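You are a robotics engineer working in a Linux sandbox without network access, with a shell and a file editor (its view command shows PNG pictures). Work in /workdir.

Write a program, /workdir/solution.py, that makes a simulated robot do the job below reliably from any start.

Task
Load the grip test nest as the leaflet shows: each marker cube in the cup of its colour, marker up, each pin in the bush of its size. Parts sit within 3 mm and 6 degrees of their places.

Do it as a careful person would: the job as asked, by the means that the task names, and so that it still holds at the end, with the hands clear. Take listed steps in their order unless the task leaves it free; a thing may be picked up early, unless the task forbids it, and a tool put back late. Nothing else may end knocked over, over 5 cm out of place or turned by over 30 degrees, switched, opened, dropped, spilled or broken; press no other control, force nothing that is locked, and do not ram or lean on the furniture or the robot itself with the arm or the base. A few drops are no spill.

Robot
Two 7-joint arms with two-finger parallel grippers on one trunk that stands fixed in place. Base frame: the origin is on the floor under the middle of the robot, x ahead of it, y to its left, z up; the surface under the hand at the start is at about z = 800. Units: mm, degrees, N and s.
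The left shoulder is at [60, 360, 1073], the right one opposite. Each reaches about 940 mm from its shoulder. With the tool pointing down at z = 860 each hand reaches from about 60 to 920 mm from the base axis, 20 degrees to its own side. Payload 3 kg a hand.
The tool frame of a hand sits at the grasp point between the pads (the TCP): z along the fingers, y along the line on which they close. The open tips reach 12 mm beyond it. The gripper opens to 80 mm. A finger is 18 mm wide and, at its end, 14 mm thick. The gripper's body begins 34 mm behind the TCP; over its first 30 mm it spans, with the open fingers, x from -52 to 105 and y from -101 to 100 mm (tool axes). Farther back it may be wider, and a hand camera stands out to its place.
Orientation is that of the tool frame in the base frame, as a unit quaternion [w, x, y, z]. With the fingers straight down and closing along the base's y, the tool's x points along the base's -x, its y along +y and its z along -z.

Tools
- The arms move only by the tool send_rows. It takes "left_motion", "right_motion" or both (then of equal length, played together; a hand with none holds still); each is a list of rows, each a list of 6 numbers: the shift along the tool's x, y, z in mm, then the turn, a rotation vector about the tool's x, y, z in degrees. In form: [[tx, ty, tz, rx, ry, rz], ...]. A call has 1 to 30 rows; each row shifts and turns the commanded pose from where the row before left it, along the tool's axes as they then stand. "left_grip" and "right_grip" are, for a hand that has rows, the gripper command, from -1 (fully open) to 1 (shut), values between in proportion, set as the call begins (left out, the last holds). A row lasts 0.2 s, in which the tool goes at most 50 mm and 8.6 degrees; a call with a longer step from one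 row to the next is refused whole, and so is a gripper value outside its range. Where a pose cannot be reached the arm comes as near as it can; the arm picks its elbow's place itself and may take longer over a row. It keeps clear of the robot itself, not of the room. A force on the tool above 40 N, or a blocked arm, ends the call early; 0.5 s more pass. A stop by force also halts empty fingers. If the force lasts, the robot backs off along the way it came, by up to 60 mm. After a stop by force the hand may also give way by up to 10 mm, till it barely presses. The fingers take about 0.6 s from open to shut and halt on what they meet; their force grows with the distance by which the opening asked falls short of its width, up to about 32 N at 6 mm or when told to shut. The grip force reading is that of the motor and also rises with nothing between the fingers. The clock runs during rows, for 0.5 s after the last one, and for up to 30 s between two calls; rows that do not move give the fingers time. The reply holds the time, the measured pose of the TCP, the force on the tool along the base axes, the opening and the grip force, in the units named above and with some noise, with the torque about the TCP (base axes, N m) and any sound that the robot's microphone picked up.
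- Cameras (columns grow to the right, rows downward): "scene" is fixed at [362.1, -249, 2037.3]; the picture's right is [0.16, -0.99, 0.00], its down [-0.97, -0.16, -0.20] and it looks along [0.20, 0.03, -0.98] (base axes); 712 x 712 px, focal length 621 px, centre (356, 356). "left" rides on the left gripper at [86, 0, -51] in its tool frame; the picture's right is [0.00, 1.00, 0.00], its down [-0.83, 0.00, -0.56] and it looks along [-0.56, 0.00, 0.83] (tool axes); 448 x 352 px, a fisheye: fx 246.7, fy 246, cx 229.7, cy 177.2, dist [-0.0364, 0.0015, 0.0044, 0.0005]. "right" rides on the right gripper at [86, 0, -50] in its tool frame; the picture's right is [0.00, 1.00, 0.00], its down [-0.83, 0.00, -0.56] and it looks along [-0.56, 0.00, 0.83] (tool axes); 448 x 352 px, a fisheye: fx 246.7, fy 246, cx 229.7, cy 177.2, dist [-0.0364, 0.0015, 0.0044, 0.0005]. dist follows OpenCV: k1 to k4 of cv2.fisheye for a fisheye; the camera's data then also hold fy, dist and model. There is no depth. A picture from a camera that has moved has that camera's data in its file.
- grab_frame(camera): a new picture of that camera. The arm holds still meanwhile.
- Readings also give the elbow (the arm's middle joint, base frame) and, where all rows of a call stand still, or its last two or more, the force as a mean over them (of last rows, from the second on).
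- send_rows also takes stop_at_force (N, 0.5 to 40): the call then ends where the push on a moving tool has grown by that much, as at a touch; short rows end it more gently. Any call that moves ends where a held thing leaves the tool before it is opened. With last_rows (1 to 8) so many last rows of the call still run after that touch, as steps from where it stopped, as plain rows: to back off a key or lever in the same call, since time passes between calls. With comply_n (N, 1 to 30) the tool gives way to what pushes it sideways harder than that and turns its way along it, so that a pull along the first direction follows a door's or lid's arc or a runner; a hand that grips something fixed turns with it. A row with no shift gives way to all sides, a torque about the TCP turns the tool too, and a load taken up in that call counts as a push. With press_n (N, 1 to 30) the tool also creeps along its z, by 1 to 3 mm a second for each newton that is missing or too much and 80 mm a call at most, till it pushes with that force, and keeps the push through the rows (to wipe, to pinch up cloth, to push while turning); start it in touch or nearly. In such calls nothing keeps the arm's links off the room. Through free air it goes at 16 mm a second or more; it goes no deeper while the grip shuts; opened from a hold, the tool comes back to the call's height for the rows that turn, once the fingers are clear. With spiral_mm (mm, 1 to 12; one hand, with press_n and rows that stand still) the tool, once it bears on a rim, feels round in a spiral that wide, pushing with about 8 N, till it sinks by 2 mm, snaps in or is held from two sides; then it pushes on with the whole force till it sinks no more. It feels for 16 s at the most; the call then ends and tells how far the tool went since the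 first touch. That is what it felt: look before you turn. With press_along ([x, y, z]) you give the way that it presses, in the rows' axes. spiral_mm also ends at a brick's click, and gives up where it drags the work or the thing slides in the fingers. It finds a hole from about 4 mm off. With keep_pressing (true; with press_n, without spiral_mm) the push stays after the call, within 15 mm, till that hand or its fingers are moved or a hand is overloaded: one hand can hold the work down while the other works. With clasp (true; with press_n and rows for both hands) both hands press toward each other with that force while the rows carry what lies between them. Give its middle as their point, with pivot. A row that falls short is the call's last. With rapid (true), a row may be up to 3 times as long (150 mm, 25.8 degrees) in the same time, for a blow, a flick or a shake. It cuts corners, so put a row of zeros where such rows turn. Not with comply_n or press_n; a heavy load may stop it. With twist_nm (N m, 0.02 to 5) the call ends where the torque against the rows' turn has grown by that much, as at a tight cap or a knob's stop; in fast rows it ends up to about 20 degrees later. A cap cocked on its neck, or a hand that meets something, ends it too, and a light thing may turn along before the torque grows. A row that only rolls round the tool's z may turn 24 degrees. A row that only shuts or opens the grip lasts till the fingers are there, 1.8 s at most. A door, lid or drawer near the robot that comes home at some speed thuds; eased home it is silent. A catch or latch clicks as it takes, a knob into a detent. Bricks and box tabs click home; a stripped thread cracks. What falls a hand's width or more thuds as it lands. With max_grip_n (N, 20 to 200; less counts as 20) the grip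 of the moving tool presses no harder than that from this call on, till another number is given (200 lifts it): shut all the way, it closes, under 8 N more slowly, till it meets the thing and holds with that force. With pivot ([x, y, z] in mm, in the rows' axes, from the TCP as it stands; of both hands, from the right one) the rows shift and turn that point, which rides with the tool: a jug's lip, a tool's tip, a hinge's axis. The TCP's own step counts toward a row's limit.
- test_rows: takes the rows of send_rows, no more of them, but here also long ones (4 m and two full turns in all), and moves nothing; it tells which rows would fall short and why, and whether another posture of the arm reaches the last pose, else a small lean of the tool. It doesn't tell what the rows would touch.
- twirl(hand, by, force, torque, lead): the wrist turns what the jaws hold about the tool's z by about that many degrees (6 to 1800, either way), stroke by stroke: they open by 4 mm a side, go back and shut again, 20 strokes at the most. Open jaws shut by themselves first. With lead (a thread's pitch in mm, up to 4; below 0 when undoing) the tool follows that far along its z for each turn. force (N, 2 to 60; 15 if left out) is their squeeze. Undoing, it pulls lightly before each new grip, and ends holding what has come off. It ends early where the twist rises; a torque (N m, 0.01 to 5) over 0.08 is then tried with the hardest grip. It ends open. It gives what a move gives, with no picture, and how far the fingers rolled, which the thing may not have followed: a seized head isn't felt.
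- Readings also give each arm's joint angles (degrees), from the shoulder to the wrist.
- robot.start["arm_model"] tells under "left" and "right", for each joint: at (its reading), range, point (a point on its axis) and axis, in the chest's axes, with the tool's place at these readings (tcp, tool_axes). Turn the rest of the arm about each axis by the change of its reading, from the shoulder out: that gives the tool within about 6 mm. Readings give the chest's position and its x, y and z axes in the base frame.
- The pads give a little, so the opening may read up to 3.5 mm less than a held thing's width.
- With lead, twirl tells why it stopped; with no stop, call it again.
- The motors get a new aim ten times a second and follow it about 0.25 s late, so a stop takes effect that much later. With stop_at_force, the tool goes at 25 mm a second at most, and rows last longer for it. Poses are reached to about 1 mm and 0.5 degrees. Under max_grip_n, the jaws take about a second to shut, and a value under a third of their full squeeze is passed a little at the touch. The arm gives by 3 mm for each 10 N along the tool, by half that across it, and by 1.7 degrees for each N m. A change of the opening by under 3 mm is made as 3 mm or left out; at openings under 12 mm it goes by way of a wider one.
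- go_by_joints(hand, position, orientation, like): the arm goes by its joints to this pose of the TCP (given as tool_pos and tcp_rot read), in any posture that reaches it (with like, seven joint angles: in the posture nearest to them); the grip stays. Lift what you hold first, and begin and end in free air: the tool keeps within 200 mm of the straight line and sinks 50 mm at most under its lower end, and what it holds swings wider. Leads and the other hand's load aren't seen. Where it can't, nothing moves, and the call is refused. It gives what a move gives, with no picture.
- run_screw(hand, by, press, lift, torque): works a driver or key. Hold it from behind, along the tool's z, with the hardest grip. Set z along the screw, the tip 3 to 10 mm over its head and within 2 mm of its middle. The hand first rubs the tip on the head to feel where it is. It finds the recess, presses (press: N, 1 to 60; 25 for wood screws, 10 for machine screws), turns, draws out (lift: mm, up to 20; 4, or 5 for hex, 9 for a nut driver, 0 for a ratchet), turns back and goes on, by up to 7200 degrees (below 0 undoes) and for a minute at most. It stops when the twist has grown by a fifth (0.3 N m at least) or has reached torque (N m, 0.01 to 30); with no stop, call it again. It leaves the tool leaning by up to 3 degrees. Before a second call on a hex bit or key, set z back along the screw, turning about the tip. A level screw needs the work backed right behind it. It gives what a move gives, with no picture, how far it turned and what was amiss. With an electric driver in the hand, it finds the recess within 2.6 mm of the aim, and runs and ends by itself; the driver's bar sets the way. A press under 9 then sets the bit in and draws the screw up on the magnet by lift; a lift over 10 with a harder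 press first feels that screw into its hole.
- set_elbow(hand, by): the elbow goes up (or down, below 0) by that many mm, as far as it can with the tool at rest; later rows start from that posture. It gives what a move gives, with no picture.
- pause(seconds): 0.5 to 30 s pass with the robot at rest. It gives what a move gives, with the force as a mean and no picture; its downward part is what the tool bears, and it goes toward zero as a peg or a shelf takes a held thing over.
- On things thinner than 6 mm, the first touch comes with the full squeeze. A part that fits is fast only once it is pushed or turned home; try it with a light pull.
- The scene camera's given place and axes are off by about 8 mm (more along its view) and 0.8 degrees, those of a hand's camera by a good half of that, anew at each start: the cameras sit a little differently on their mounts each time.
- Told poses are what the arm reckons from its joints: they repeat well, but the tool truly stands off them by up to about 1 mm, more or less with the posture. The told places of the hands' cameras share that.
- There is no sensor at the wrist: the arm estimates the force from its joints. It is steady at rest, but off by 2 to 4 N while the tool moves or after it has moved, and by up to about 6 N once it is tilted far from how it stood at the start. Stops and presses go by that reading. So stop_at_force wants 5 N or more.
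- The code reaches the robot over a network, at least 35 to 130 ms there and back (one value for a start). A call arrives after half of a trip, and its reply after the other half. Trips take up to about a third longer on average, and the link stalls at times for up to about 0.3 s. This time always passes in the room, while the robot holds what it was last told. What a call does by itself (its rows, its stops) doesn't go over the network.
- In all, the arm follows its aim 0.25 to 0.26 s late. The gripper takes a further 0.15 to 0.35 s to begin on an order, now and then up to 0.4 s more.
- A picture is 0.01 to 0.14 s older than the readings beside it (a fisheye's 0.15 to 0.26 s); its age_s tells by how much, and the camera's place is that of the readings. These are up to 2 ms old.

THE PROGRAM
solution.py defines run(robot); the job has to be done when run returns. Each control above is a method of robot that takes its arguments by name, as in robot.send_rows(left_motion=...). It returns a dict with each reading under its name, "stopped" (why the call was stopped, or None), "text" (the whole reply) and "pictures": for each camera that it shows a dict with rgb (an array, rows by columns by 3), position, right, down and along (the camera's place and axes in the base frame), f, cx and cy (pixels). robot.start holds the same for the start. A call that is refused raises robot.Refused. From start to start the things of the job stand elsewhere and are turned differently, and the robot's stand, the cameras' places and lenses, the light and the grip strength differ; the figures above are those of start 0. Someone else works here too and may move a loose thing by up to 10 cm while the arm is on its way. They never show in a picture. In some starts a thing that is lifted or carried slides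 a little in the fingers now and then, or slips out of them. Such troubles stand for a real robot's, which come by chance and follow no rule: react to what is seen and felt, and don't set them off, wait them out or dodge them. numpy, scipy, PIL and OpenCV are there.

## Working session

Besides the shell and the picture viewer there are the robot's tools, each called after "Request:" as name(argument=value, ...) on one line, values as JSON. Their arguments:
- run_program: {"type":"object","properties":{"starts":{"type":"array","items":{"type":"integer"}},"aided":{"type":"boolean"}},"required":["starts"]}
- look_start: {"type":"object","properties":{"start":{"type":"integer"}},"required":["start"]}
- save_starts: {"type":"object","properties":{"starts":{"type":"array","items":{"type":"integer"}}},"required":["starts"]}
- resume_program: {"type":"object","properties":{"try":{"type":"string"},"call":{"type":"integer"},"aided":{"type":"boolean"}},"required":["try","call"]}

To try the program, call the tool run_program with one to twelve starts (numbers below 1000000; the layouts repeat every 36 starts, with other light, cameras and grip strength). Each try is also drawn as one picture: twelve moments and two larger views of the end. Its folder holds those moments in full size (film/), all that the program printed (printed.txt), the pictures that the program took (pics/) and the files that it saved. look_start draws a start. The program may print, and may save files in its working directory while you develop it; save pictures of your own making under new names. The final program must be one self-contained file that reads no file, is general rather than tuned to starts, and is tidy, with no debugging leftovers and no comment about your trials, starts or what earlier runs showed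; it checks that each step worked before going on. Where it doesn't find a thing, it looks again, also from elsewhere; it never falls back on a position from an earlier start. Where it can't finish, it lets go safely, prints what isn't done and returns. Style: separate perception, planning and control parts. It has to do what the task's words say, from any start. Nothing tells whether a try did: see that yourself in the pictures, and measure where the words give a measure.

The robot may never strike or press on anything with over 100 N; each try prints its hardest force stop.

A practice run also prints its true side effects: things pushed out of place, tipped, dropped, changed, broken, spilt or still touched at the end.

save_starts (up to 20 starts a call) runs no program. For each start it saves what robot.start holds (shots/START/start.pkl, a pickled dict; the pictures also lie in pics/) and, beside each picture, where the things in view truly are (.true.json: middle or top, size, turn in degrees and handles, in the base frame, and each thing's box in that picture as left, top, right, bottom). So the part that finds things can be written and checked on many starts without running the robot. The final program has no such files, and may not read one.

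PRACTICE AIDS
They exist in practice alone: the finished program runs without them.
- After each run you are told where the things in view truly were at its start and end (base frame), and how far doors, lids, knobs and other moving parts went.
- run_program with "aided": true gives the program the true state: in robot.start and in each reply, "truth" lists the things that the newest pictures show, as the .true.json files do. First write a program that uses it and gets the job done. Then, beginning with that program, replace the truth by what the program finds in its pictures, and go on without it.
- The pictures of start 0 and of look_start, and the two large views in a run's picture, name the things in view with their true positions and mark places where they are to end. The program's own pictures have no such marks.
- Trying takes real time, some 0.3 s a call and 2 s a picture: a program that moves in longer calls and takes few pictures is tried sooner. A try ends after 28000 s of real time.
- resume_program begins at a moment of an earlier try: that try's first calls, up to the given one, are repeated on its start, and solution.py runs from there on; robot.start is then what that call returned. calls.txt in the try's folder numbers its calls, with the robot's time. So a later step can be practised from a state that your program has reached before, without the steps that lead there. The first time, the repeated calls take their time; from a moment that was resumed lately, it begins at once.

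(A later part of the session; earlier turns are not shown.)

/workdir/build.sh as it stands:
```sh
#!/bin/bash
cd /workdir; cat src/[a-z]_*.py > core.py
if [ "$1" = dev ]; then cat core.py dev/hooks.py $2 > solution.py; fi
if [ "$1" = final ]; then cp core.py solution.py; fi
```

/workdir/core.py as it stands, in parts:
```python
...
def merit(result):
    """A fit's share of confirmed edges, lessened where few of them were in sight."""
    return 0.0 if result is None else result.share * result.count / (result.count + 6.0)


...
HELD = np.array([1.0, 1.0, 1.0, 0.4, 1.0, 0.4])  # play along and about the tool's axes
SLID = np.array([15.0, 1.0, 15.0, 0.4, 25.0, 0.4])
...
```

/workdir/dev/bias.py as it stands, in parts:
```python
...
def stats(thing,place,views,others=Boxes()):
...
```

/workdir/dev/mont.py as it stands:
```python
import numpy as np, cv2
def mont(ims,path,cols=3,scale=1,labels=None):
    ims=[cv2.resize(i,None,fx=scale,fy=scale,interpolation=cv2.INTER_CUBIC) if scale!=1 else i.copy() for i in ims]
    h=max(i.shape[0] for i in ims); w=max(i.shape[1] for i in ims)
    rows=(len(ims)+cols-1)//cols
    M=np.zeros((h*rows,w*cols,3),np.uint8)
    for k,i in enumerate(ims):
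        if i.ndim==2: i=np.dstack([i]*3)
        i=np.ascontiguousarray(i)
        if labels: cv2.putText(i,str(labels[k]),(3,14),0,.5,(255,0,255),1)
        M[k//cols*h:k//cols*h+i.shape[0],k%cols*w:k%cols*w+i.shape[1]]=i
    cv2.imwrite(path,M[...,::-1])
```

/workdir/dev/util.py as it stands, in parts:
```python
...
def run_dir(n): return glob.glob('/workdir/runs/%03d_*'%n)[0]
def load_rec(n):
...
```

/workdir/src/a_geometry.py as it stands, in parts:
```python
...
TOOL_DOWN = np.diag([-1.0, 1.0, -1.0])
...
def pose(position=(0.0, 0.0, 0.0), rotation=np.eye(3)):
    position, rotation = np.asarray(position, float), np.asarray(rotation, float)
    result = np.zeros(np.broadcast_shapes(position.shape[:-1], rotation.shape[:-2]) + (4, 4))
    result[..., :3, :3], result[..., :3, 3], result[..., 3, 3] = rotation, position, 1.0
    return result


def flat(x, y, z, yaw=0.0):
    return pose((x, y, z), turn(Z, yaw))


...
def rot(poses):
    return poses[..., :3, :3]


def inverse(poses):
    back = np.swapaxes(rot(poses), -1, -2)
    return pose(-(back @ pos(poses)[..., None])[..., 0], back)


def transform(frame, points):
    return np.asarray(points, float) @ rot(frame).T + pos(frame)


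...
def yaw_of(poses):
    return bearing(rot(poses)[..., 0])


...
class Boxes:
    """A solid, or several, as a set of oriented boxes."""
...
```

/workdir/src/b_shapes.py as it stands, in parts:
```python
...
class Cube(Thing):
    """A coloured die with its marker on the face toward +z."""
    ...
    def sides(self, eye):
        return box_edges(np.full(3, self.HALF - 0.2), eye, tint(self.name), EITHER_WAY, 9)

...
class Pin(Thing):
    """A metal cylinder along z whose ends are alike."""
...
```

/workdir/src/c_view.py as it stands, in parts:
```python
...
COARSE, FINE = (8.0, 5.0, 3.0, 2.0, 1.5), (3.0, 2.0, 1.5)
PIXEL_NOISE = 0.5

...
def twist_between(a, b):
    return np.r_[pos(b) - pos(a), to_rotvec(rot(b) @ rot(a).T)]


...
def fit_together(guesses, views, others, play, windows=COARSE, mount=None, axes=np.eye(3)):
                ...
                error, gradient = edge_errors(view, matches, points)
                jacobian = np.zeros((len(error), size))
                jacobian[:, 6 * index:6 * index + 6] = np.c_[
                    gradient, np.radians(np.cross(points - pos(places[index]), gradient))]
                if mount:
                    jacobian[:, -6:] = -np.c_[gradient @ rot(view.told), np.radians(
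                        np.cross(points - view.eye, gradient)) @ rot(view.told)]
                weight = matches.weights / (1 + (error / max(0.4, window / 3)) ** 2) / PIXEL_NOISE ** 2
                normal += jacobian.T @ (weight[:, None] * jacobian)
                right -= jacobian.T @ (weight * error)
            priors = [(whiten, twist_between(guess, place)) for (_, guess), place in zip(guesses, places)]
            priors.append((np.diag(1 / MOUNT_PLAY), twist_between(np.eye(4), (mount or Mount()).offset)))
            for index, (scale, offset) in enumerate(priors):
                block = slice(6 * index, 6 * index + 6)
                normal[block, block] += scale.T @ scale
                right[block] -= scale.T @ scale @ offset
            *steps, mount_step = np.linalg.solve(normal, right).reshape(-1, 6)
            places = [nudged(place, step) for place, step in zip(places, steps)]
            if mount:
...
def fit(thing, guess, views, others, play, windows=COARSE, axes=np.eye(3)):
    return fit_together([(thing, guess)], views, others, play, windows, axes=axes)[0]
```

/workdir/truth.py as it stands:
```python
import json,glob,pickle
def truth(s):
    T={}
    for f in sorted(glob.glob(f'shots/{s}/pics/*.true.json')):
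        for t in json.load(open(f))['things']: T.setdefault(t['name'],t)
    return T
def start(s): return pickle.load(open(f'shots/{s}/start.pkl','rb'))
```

View /workdir/v/a.png

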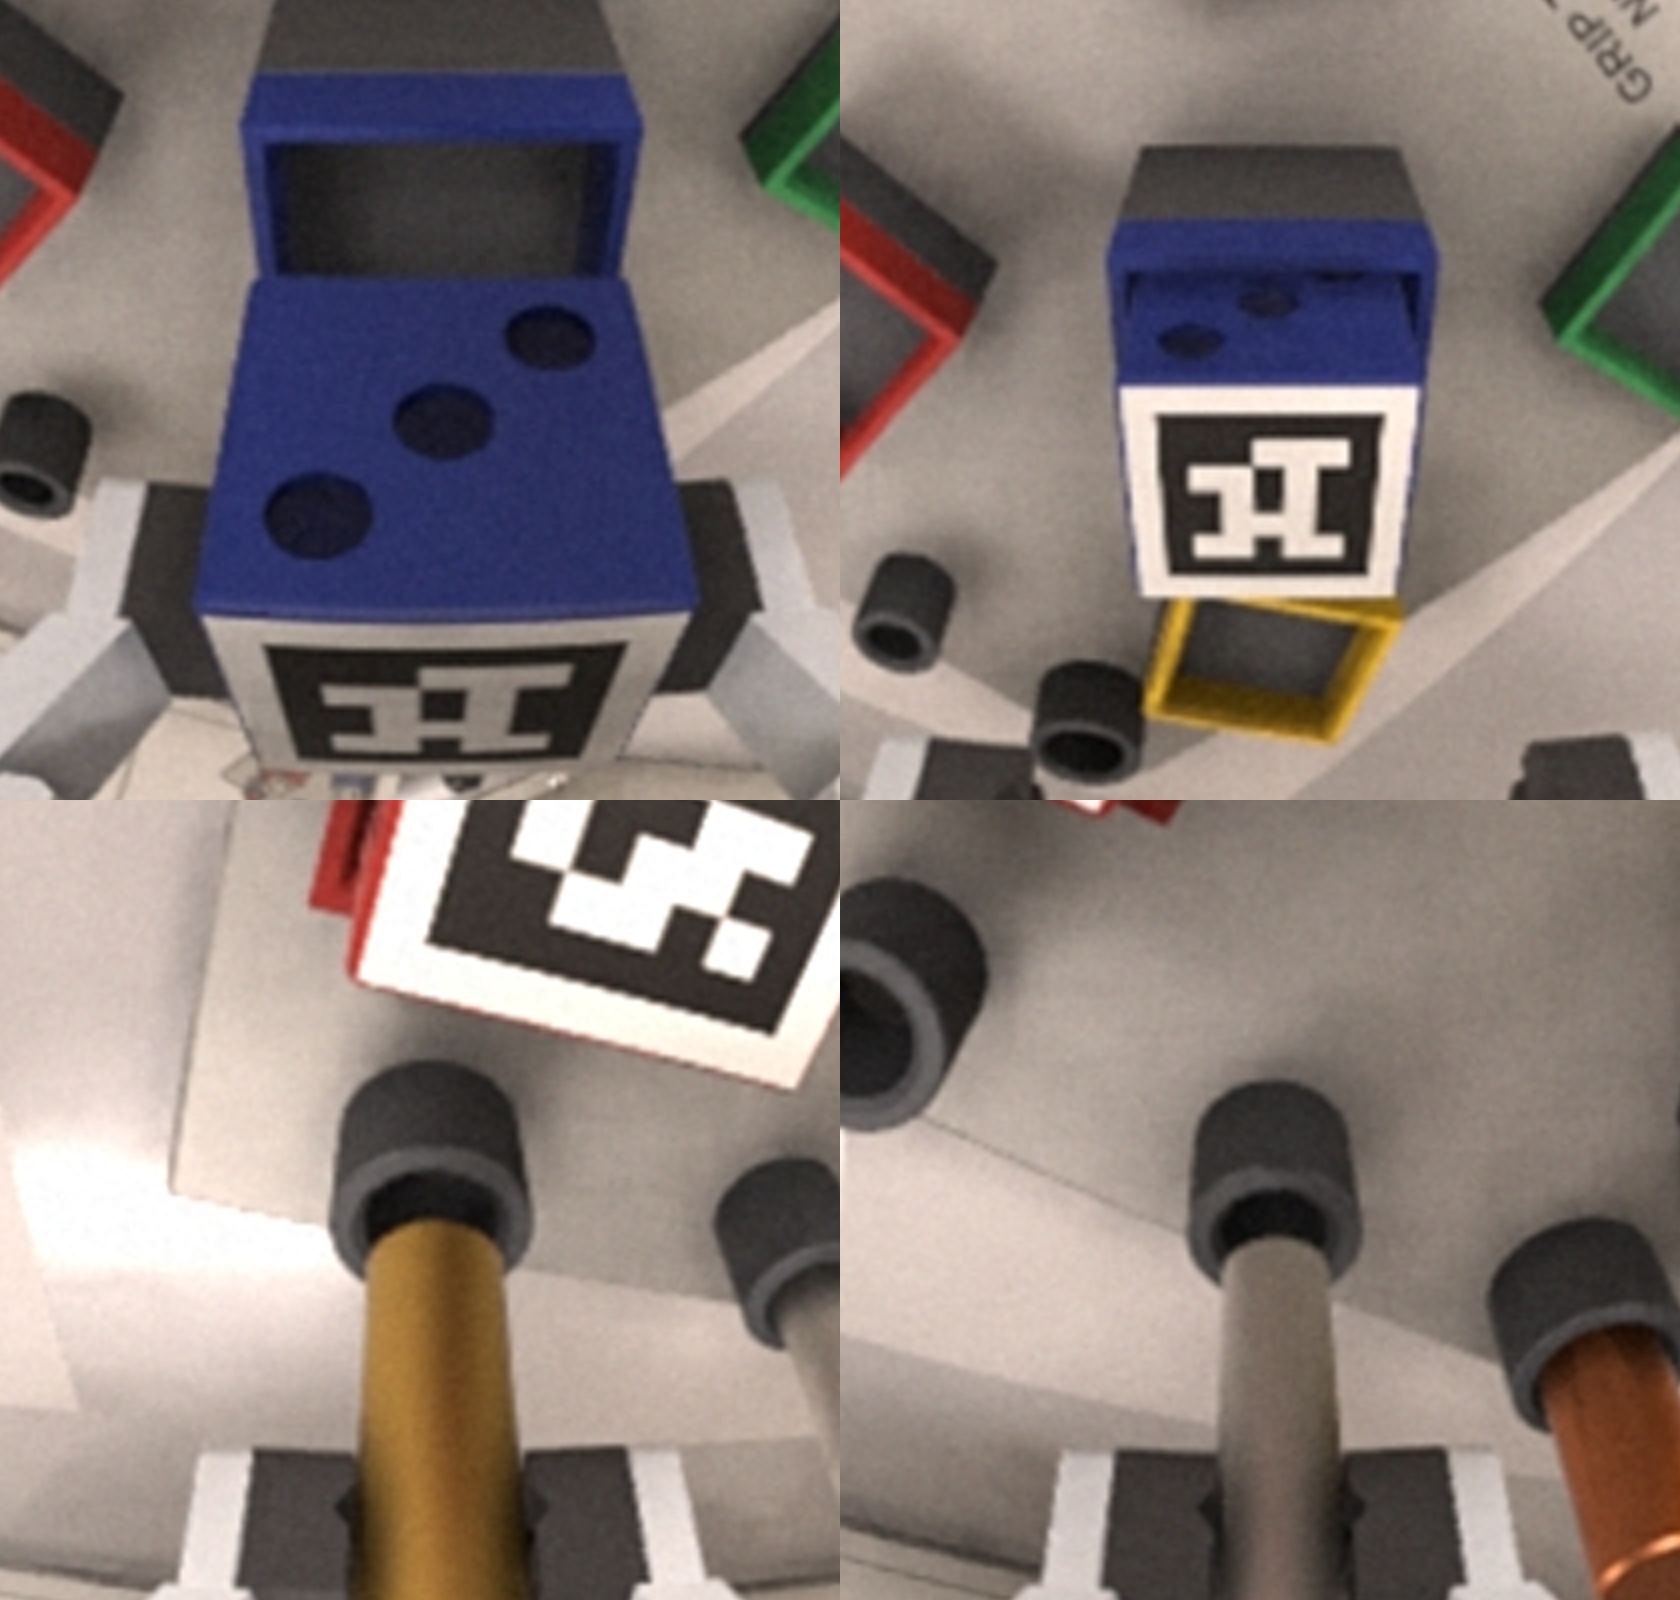

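```bash
cd /workdir && python3 - <<'E'
def sub(p,*pairs):
    s=open(p).read()
    for a,b in pairs:
        assert a in s,(p,a); s=s.replace(a,b)
    open(p,'w').write(s)
sub('src/b_shapes.py',('28.9)','28.0)'),('self.HALF - 0.2','self.HALF - 0.35'))
sub('src/c_view.py',('''                normal += jacobian.T @ (weight[:, None] * jacobian)
                right -= jacobian.T @ (weight * error)
''','''                # Light and blur move all edges in or out alike, which must not count as size.
                common = weight @ jacobian / (weight.sum() + 1 / EDGE_BLEED ** 2)
                weighted = weight[:, None] * (jacobian - common)
                normal += weighted.T @ jacobian
                right -= weighted.T @ error
'''),('PIXEL_NOISE = 0.5','PIXEL_NOISE, EDGE_BLEED = 0.5, 0.5'))
E
cat > dev/sub.py <<'E'
def sub(p,*pairs):
    p='/workdir/src/'+p; s=open(p).read()
    for a,b in pairs:
        assert s.count(a)==1,(p,s.count(a),a); s=s.replace(a,b)
    open(p,'w').write(s)
def between(p,a,b,new):
    p='/workdir/src/'+p; s=open(p).read(); i=s.index(a); j=s.index(b,i) if b else len(s)
    open(p,'w').write(s[:i]+new+s[j:])
E
./build.sh; python3 dev/bias.py; cat > dev/bias2.py <<'E'
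from bias import *
V,M=load_rec(6)
for i,n,g in ((39,'blue',(0.26,0,10.97)),(65,'yellow',(-.1,0,13.93))):
    v=V[i]; c=Cube(n); seed=flat(*transform(v.tool,g),yaw_of(v.tool)-90)
    for pl in (HELD,SLID):
        f=fit(c,seed,[v],Boxes(),pl,FINE,rot(v.tool)); print(n,twist_between(inverse(v.tool)@seed,inverse(v.tool)@f.pose),merit(f))
    stats(c,f.pose,[v])
import re
L=open(run_dir(6)+'/log.txt').read().split('\n'); pic=0; seen={}
for l in L:
    m=re.match(r'#(\d+) pic',l)
    if m: pic=int(m.group(1))
    m=re.match(r'\s+held (copper|steel|brass) \[(.*?)\] d \[(.*?)\]',l)
    if m:
        v=V[pic]; n=m.group(1); g=np.array(m.group(2).split(),float)-np.array(m.group(3).split(),float)[:3]
        g=seen.setdefault((n,v.cam),g); c=Pin(n); seed=v.tool@pose(g,TOOL_DOWN)
        for pl in (HELD,SLID):
            f=fit(c,seed,[v],Boxes(),pl,FINE,rot(v.tool)); print(pic,v.cam,n,g,twist_between(inverse(v.tool)@seed,inverse(v.tool)@f.pose),'%.2f'%merit(f))
        stats(c,seed@pose(((.4 if v.cam=='right' else 1.15)*-Y)),[v])
E
python3 dev/bias2.py
```

```text
yellow dist 193 outer -0.49±0.16 (7) inner -0.15±0.27 (59) body 0.07±0.17 (16)
yellow dist 206 outer 0.12±0.13 (7) inner -0.22±0.24 (59) body -0.03±0.29 (17)
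yellow dist 204 outer -0.09±0.10 (7) inner -0.22±0.12 (59) body 0.12±0.28 (18)
yellow dist 197 outer -0.10±0.13 (7) inner -0.18±0.15 (59) body -0.11±0.26 (8)
green dist 179 outer -0.89±0.05 (6) inner -0.13±0.49 (58) body 0.18±0.50 (10)
green dist 163 outer 0.19±0.06 (6) inner -0.24±0.25 (58) body -0.06±0.33 (27)
green dist 171 outer -0.07±0.03 (6) inner -0.24±0.11 (58)
green dist 177 outer -0.20±0.03 (6) inner -0.20±0.13 (58) body 0.37±0.50 (15)
[ 591.52 -289.42  861.52] yaw -58.23 tilt 0.00
blue dist 194 outer -0.03±0.08 (6) inner -0.21±0.15 (54) body 0.70±0.17 (3)
blue dist 202 outer -0.14±0.09 (6) inner -0.18±0.18 (54) body -0.38±0.50 (11)
[ 636.59 -362.5   845.24] yaw -103.13 tilt 0.00
red dist 259 outer -0.09±0.16 (13) inner -0.15±0.17 (51) body -0.06±0.30 (12)
red dist 211 outer -0.00±0.07 (13) inner -0.18±0.14 (51) body 0.04±0.68 (11)
[ 591.83 -289.67  861.57] yaw -57.34 tilt 0.00
blue dist 145 outer 0.08±0.15 (7) inner -0.13±0.29 (53) body 0.11±0.76 (11)
[ 731.51 -259.02  837.12] yaw 20.14 tilt 0.00
copper dist 293 side 0.61±0.15 (23) top -0.16±0.60 (15)
copper dist 305 side 0.27±0.23 (9)
[ 717.01 -317.76  837.56] yaw -9.52 tilt 0.00
steel dist 294 side 0.14±0.59 (23) top -0.16±0.45 (16)
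steel dist 275 side 0.13±0.42 (24) top -0.31±0.44 (17)
[ 703.3  -376.49  837.95] yaw -17.67 tilt 0.00
brass dist 308 side 0.39±0.16 (24) top 0.00±0.52 (18)
brass dist 256 side 0.54±0.22 (24) top -0.02±0.71 (18)
blue [ 1.22 -0.33 -2.95 -0.27 -0.51  0.24] 0.6243961617243055
blue [ 1.   -0.32 -2.29 -0.27 -5.59  0.31] 0.5603103545996196
blue dist 99 outer 0.38±0.48 (9) inner -0.05±0.70 (30) body -0.12±0.50 (27)
yellow [ 1.31 -0.37 -1.85  0.14 -4.35 -0.21] 0.5104334497313044
yellow [ 1.29 -0.37 -1.93  0.23 -5.59 -0.13] 0.5271814003124433
yellow dist 101 outer 1.02±0.75 (3) inner -0.06±0.67 (39) body -0.03±0.71 (27)
160 left copper [ 0.14  0.   13.58] [ 1.4  -1.2  -1.11  0.01 -0.58  0.  ] 0.70
160 left copper [ 0.14  0.   13.58] [ 4.46 -1.15 -3.09 -0.03 -3.04 -0.  ] 0.28
copper dist 109 side 0.40±0.49 (25) top -0.59±0.66 (12) bottom -0.70±0.27 (8)
178 right copper [ 0.03  0.   14.  ] [-0.   -0.3  -0.74  0.07 -1.81  0.  ] 0.61
178 right copper [ 0.03  0.   14.  ] [ 1.66 -0.53 -1.52 -0.26 -3.43 -0.02] 0.37
copper dist 103 side 1.12±0.17 (18) top -0.50±0.81 (12) bottom 1.09±0.18 (4)
181 right copper [ 0.03  0.   14.  ] [ 0.23 -0.52 -0.69  0.07 -1.41  0.  ] 0.66
181 right copper [ 0.03  0.   14.  ] [ 1.99 -0.56 -1.51 -0.22 -2.97 -0.01] 0.38
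copper dist 103 side 1.04±0.22 (18) top -0.59±0.72 (14) bottom 0.97±0.55 (9)
201 left steel [-0.46  0.   13.54] [ 0.2  -1.25 -0.77  0.11 -0.68  0.  ] 0.66
201 left steel [-0.46  0.   13.54] [ 5.18 -1.32 -4.22  0.15 -4.58  0.01] 0.74
steel dist 110 side -0.01±0.27 (17) top 0.15±0.78 (11) bottom 0.56±0.33 (9)
219 right steel [ 0.42  0.   13.8 ] [-0.62 -0.3  -0.42  0.18 -1.31  0.  ] 0.67
219 right steel [ 0.42  0.   13.8 ] [ 0.91 -0.26 -1.27  0.21 -2.68  0.01] 0.66
steel dist 103 side -0.21±0.45 (12) top -0.16±0.97 (8) bottom 1.16±0.42 (5)
222 right steel [ 0.42  0.   13.8 ] [-0.15 -0.35 -0.35 -0.21 -1.22 -0.  ] 0.66
222 right steel [ 0.42  0.   13.8 ] [ 3.53 -0.45 -2.48 -0.18 -4.4  -0.01] 0.71
steel dist 103 side 0.30±0.32 (17) top -0.28±0.96 (7) bottom 1.06±0.55 (9)
242 left brass [-0.19  0.   14.03] [ 0.3  -1.24 -1.12 -0.17 -1.16 -0.  ] 0.68
242 left brass [-0.19  0.   14.03] [ 3.4  -1.32 -3.26 -0.27 -3.44 -0.02] 0.41
brass dist 110 side 0.60±0.31 (24) top 0.19±1.10 (12) bottom 1.11±0.45 (8)
260 right brass [-0.02  0.   14.13] [ 0.24 -0.32 -0.28  0.21 -1.71  0.01] 0.79
260 right brass [-0.02  0.   14.13] [ 2.3  -0.44 -1.33 -0.09 -3.67 -0.01] 0.40
brass dist 103 side 0.83±0.20 (18) top -0.50±0.59 (13) bottom 0.87±0.36 (9)
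263 right brass [-0.02  0.   14.13] [ 0.63 -0.47 -0.31  0.03 -1.43  0.  ] 0.70
263 right brass [-0.02  0.   14.13] [ 2.59 -0.45 -1.39 -0.02 -3.03 -0.  ] 0.48
brass dist 103 side 0.82±0.13 (18) top -0.68±0.59 (15) bottom 0.17±0.23 (9)
```

```bash
cd /workdir && cat > dev/diff.py <<'E'
from util import *
V,M=load_rec(6); S=[i for i,v in V.items() if v.cam=='scene']; print(S)
ims=[]
for a,b in ((S[2],S[3]),(S[-2],S[-1])):
    d=np.abs(cv2.GaussianBlur(V[a].image-V[b].image,(0,0),1.0)).max(2); print(np.percentile(d,[50,90,95]))
    ims+= [V[b].rgb, np.clip(d*1500,0,255).astype(np.uint8)]
mont(ims,'v/a.png',2)
E
python3 dev/diff.py
```

```text
[5, 28, 51, 77, 100, 123, 149, 190, 231]
[0.01 0.06 0.14]
[0.01 0.28 0.65]
```

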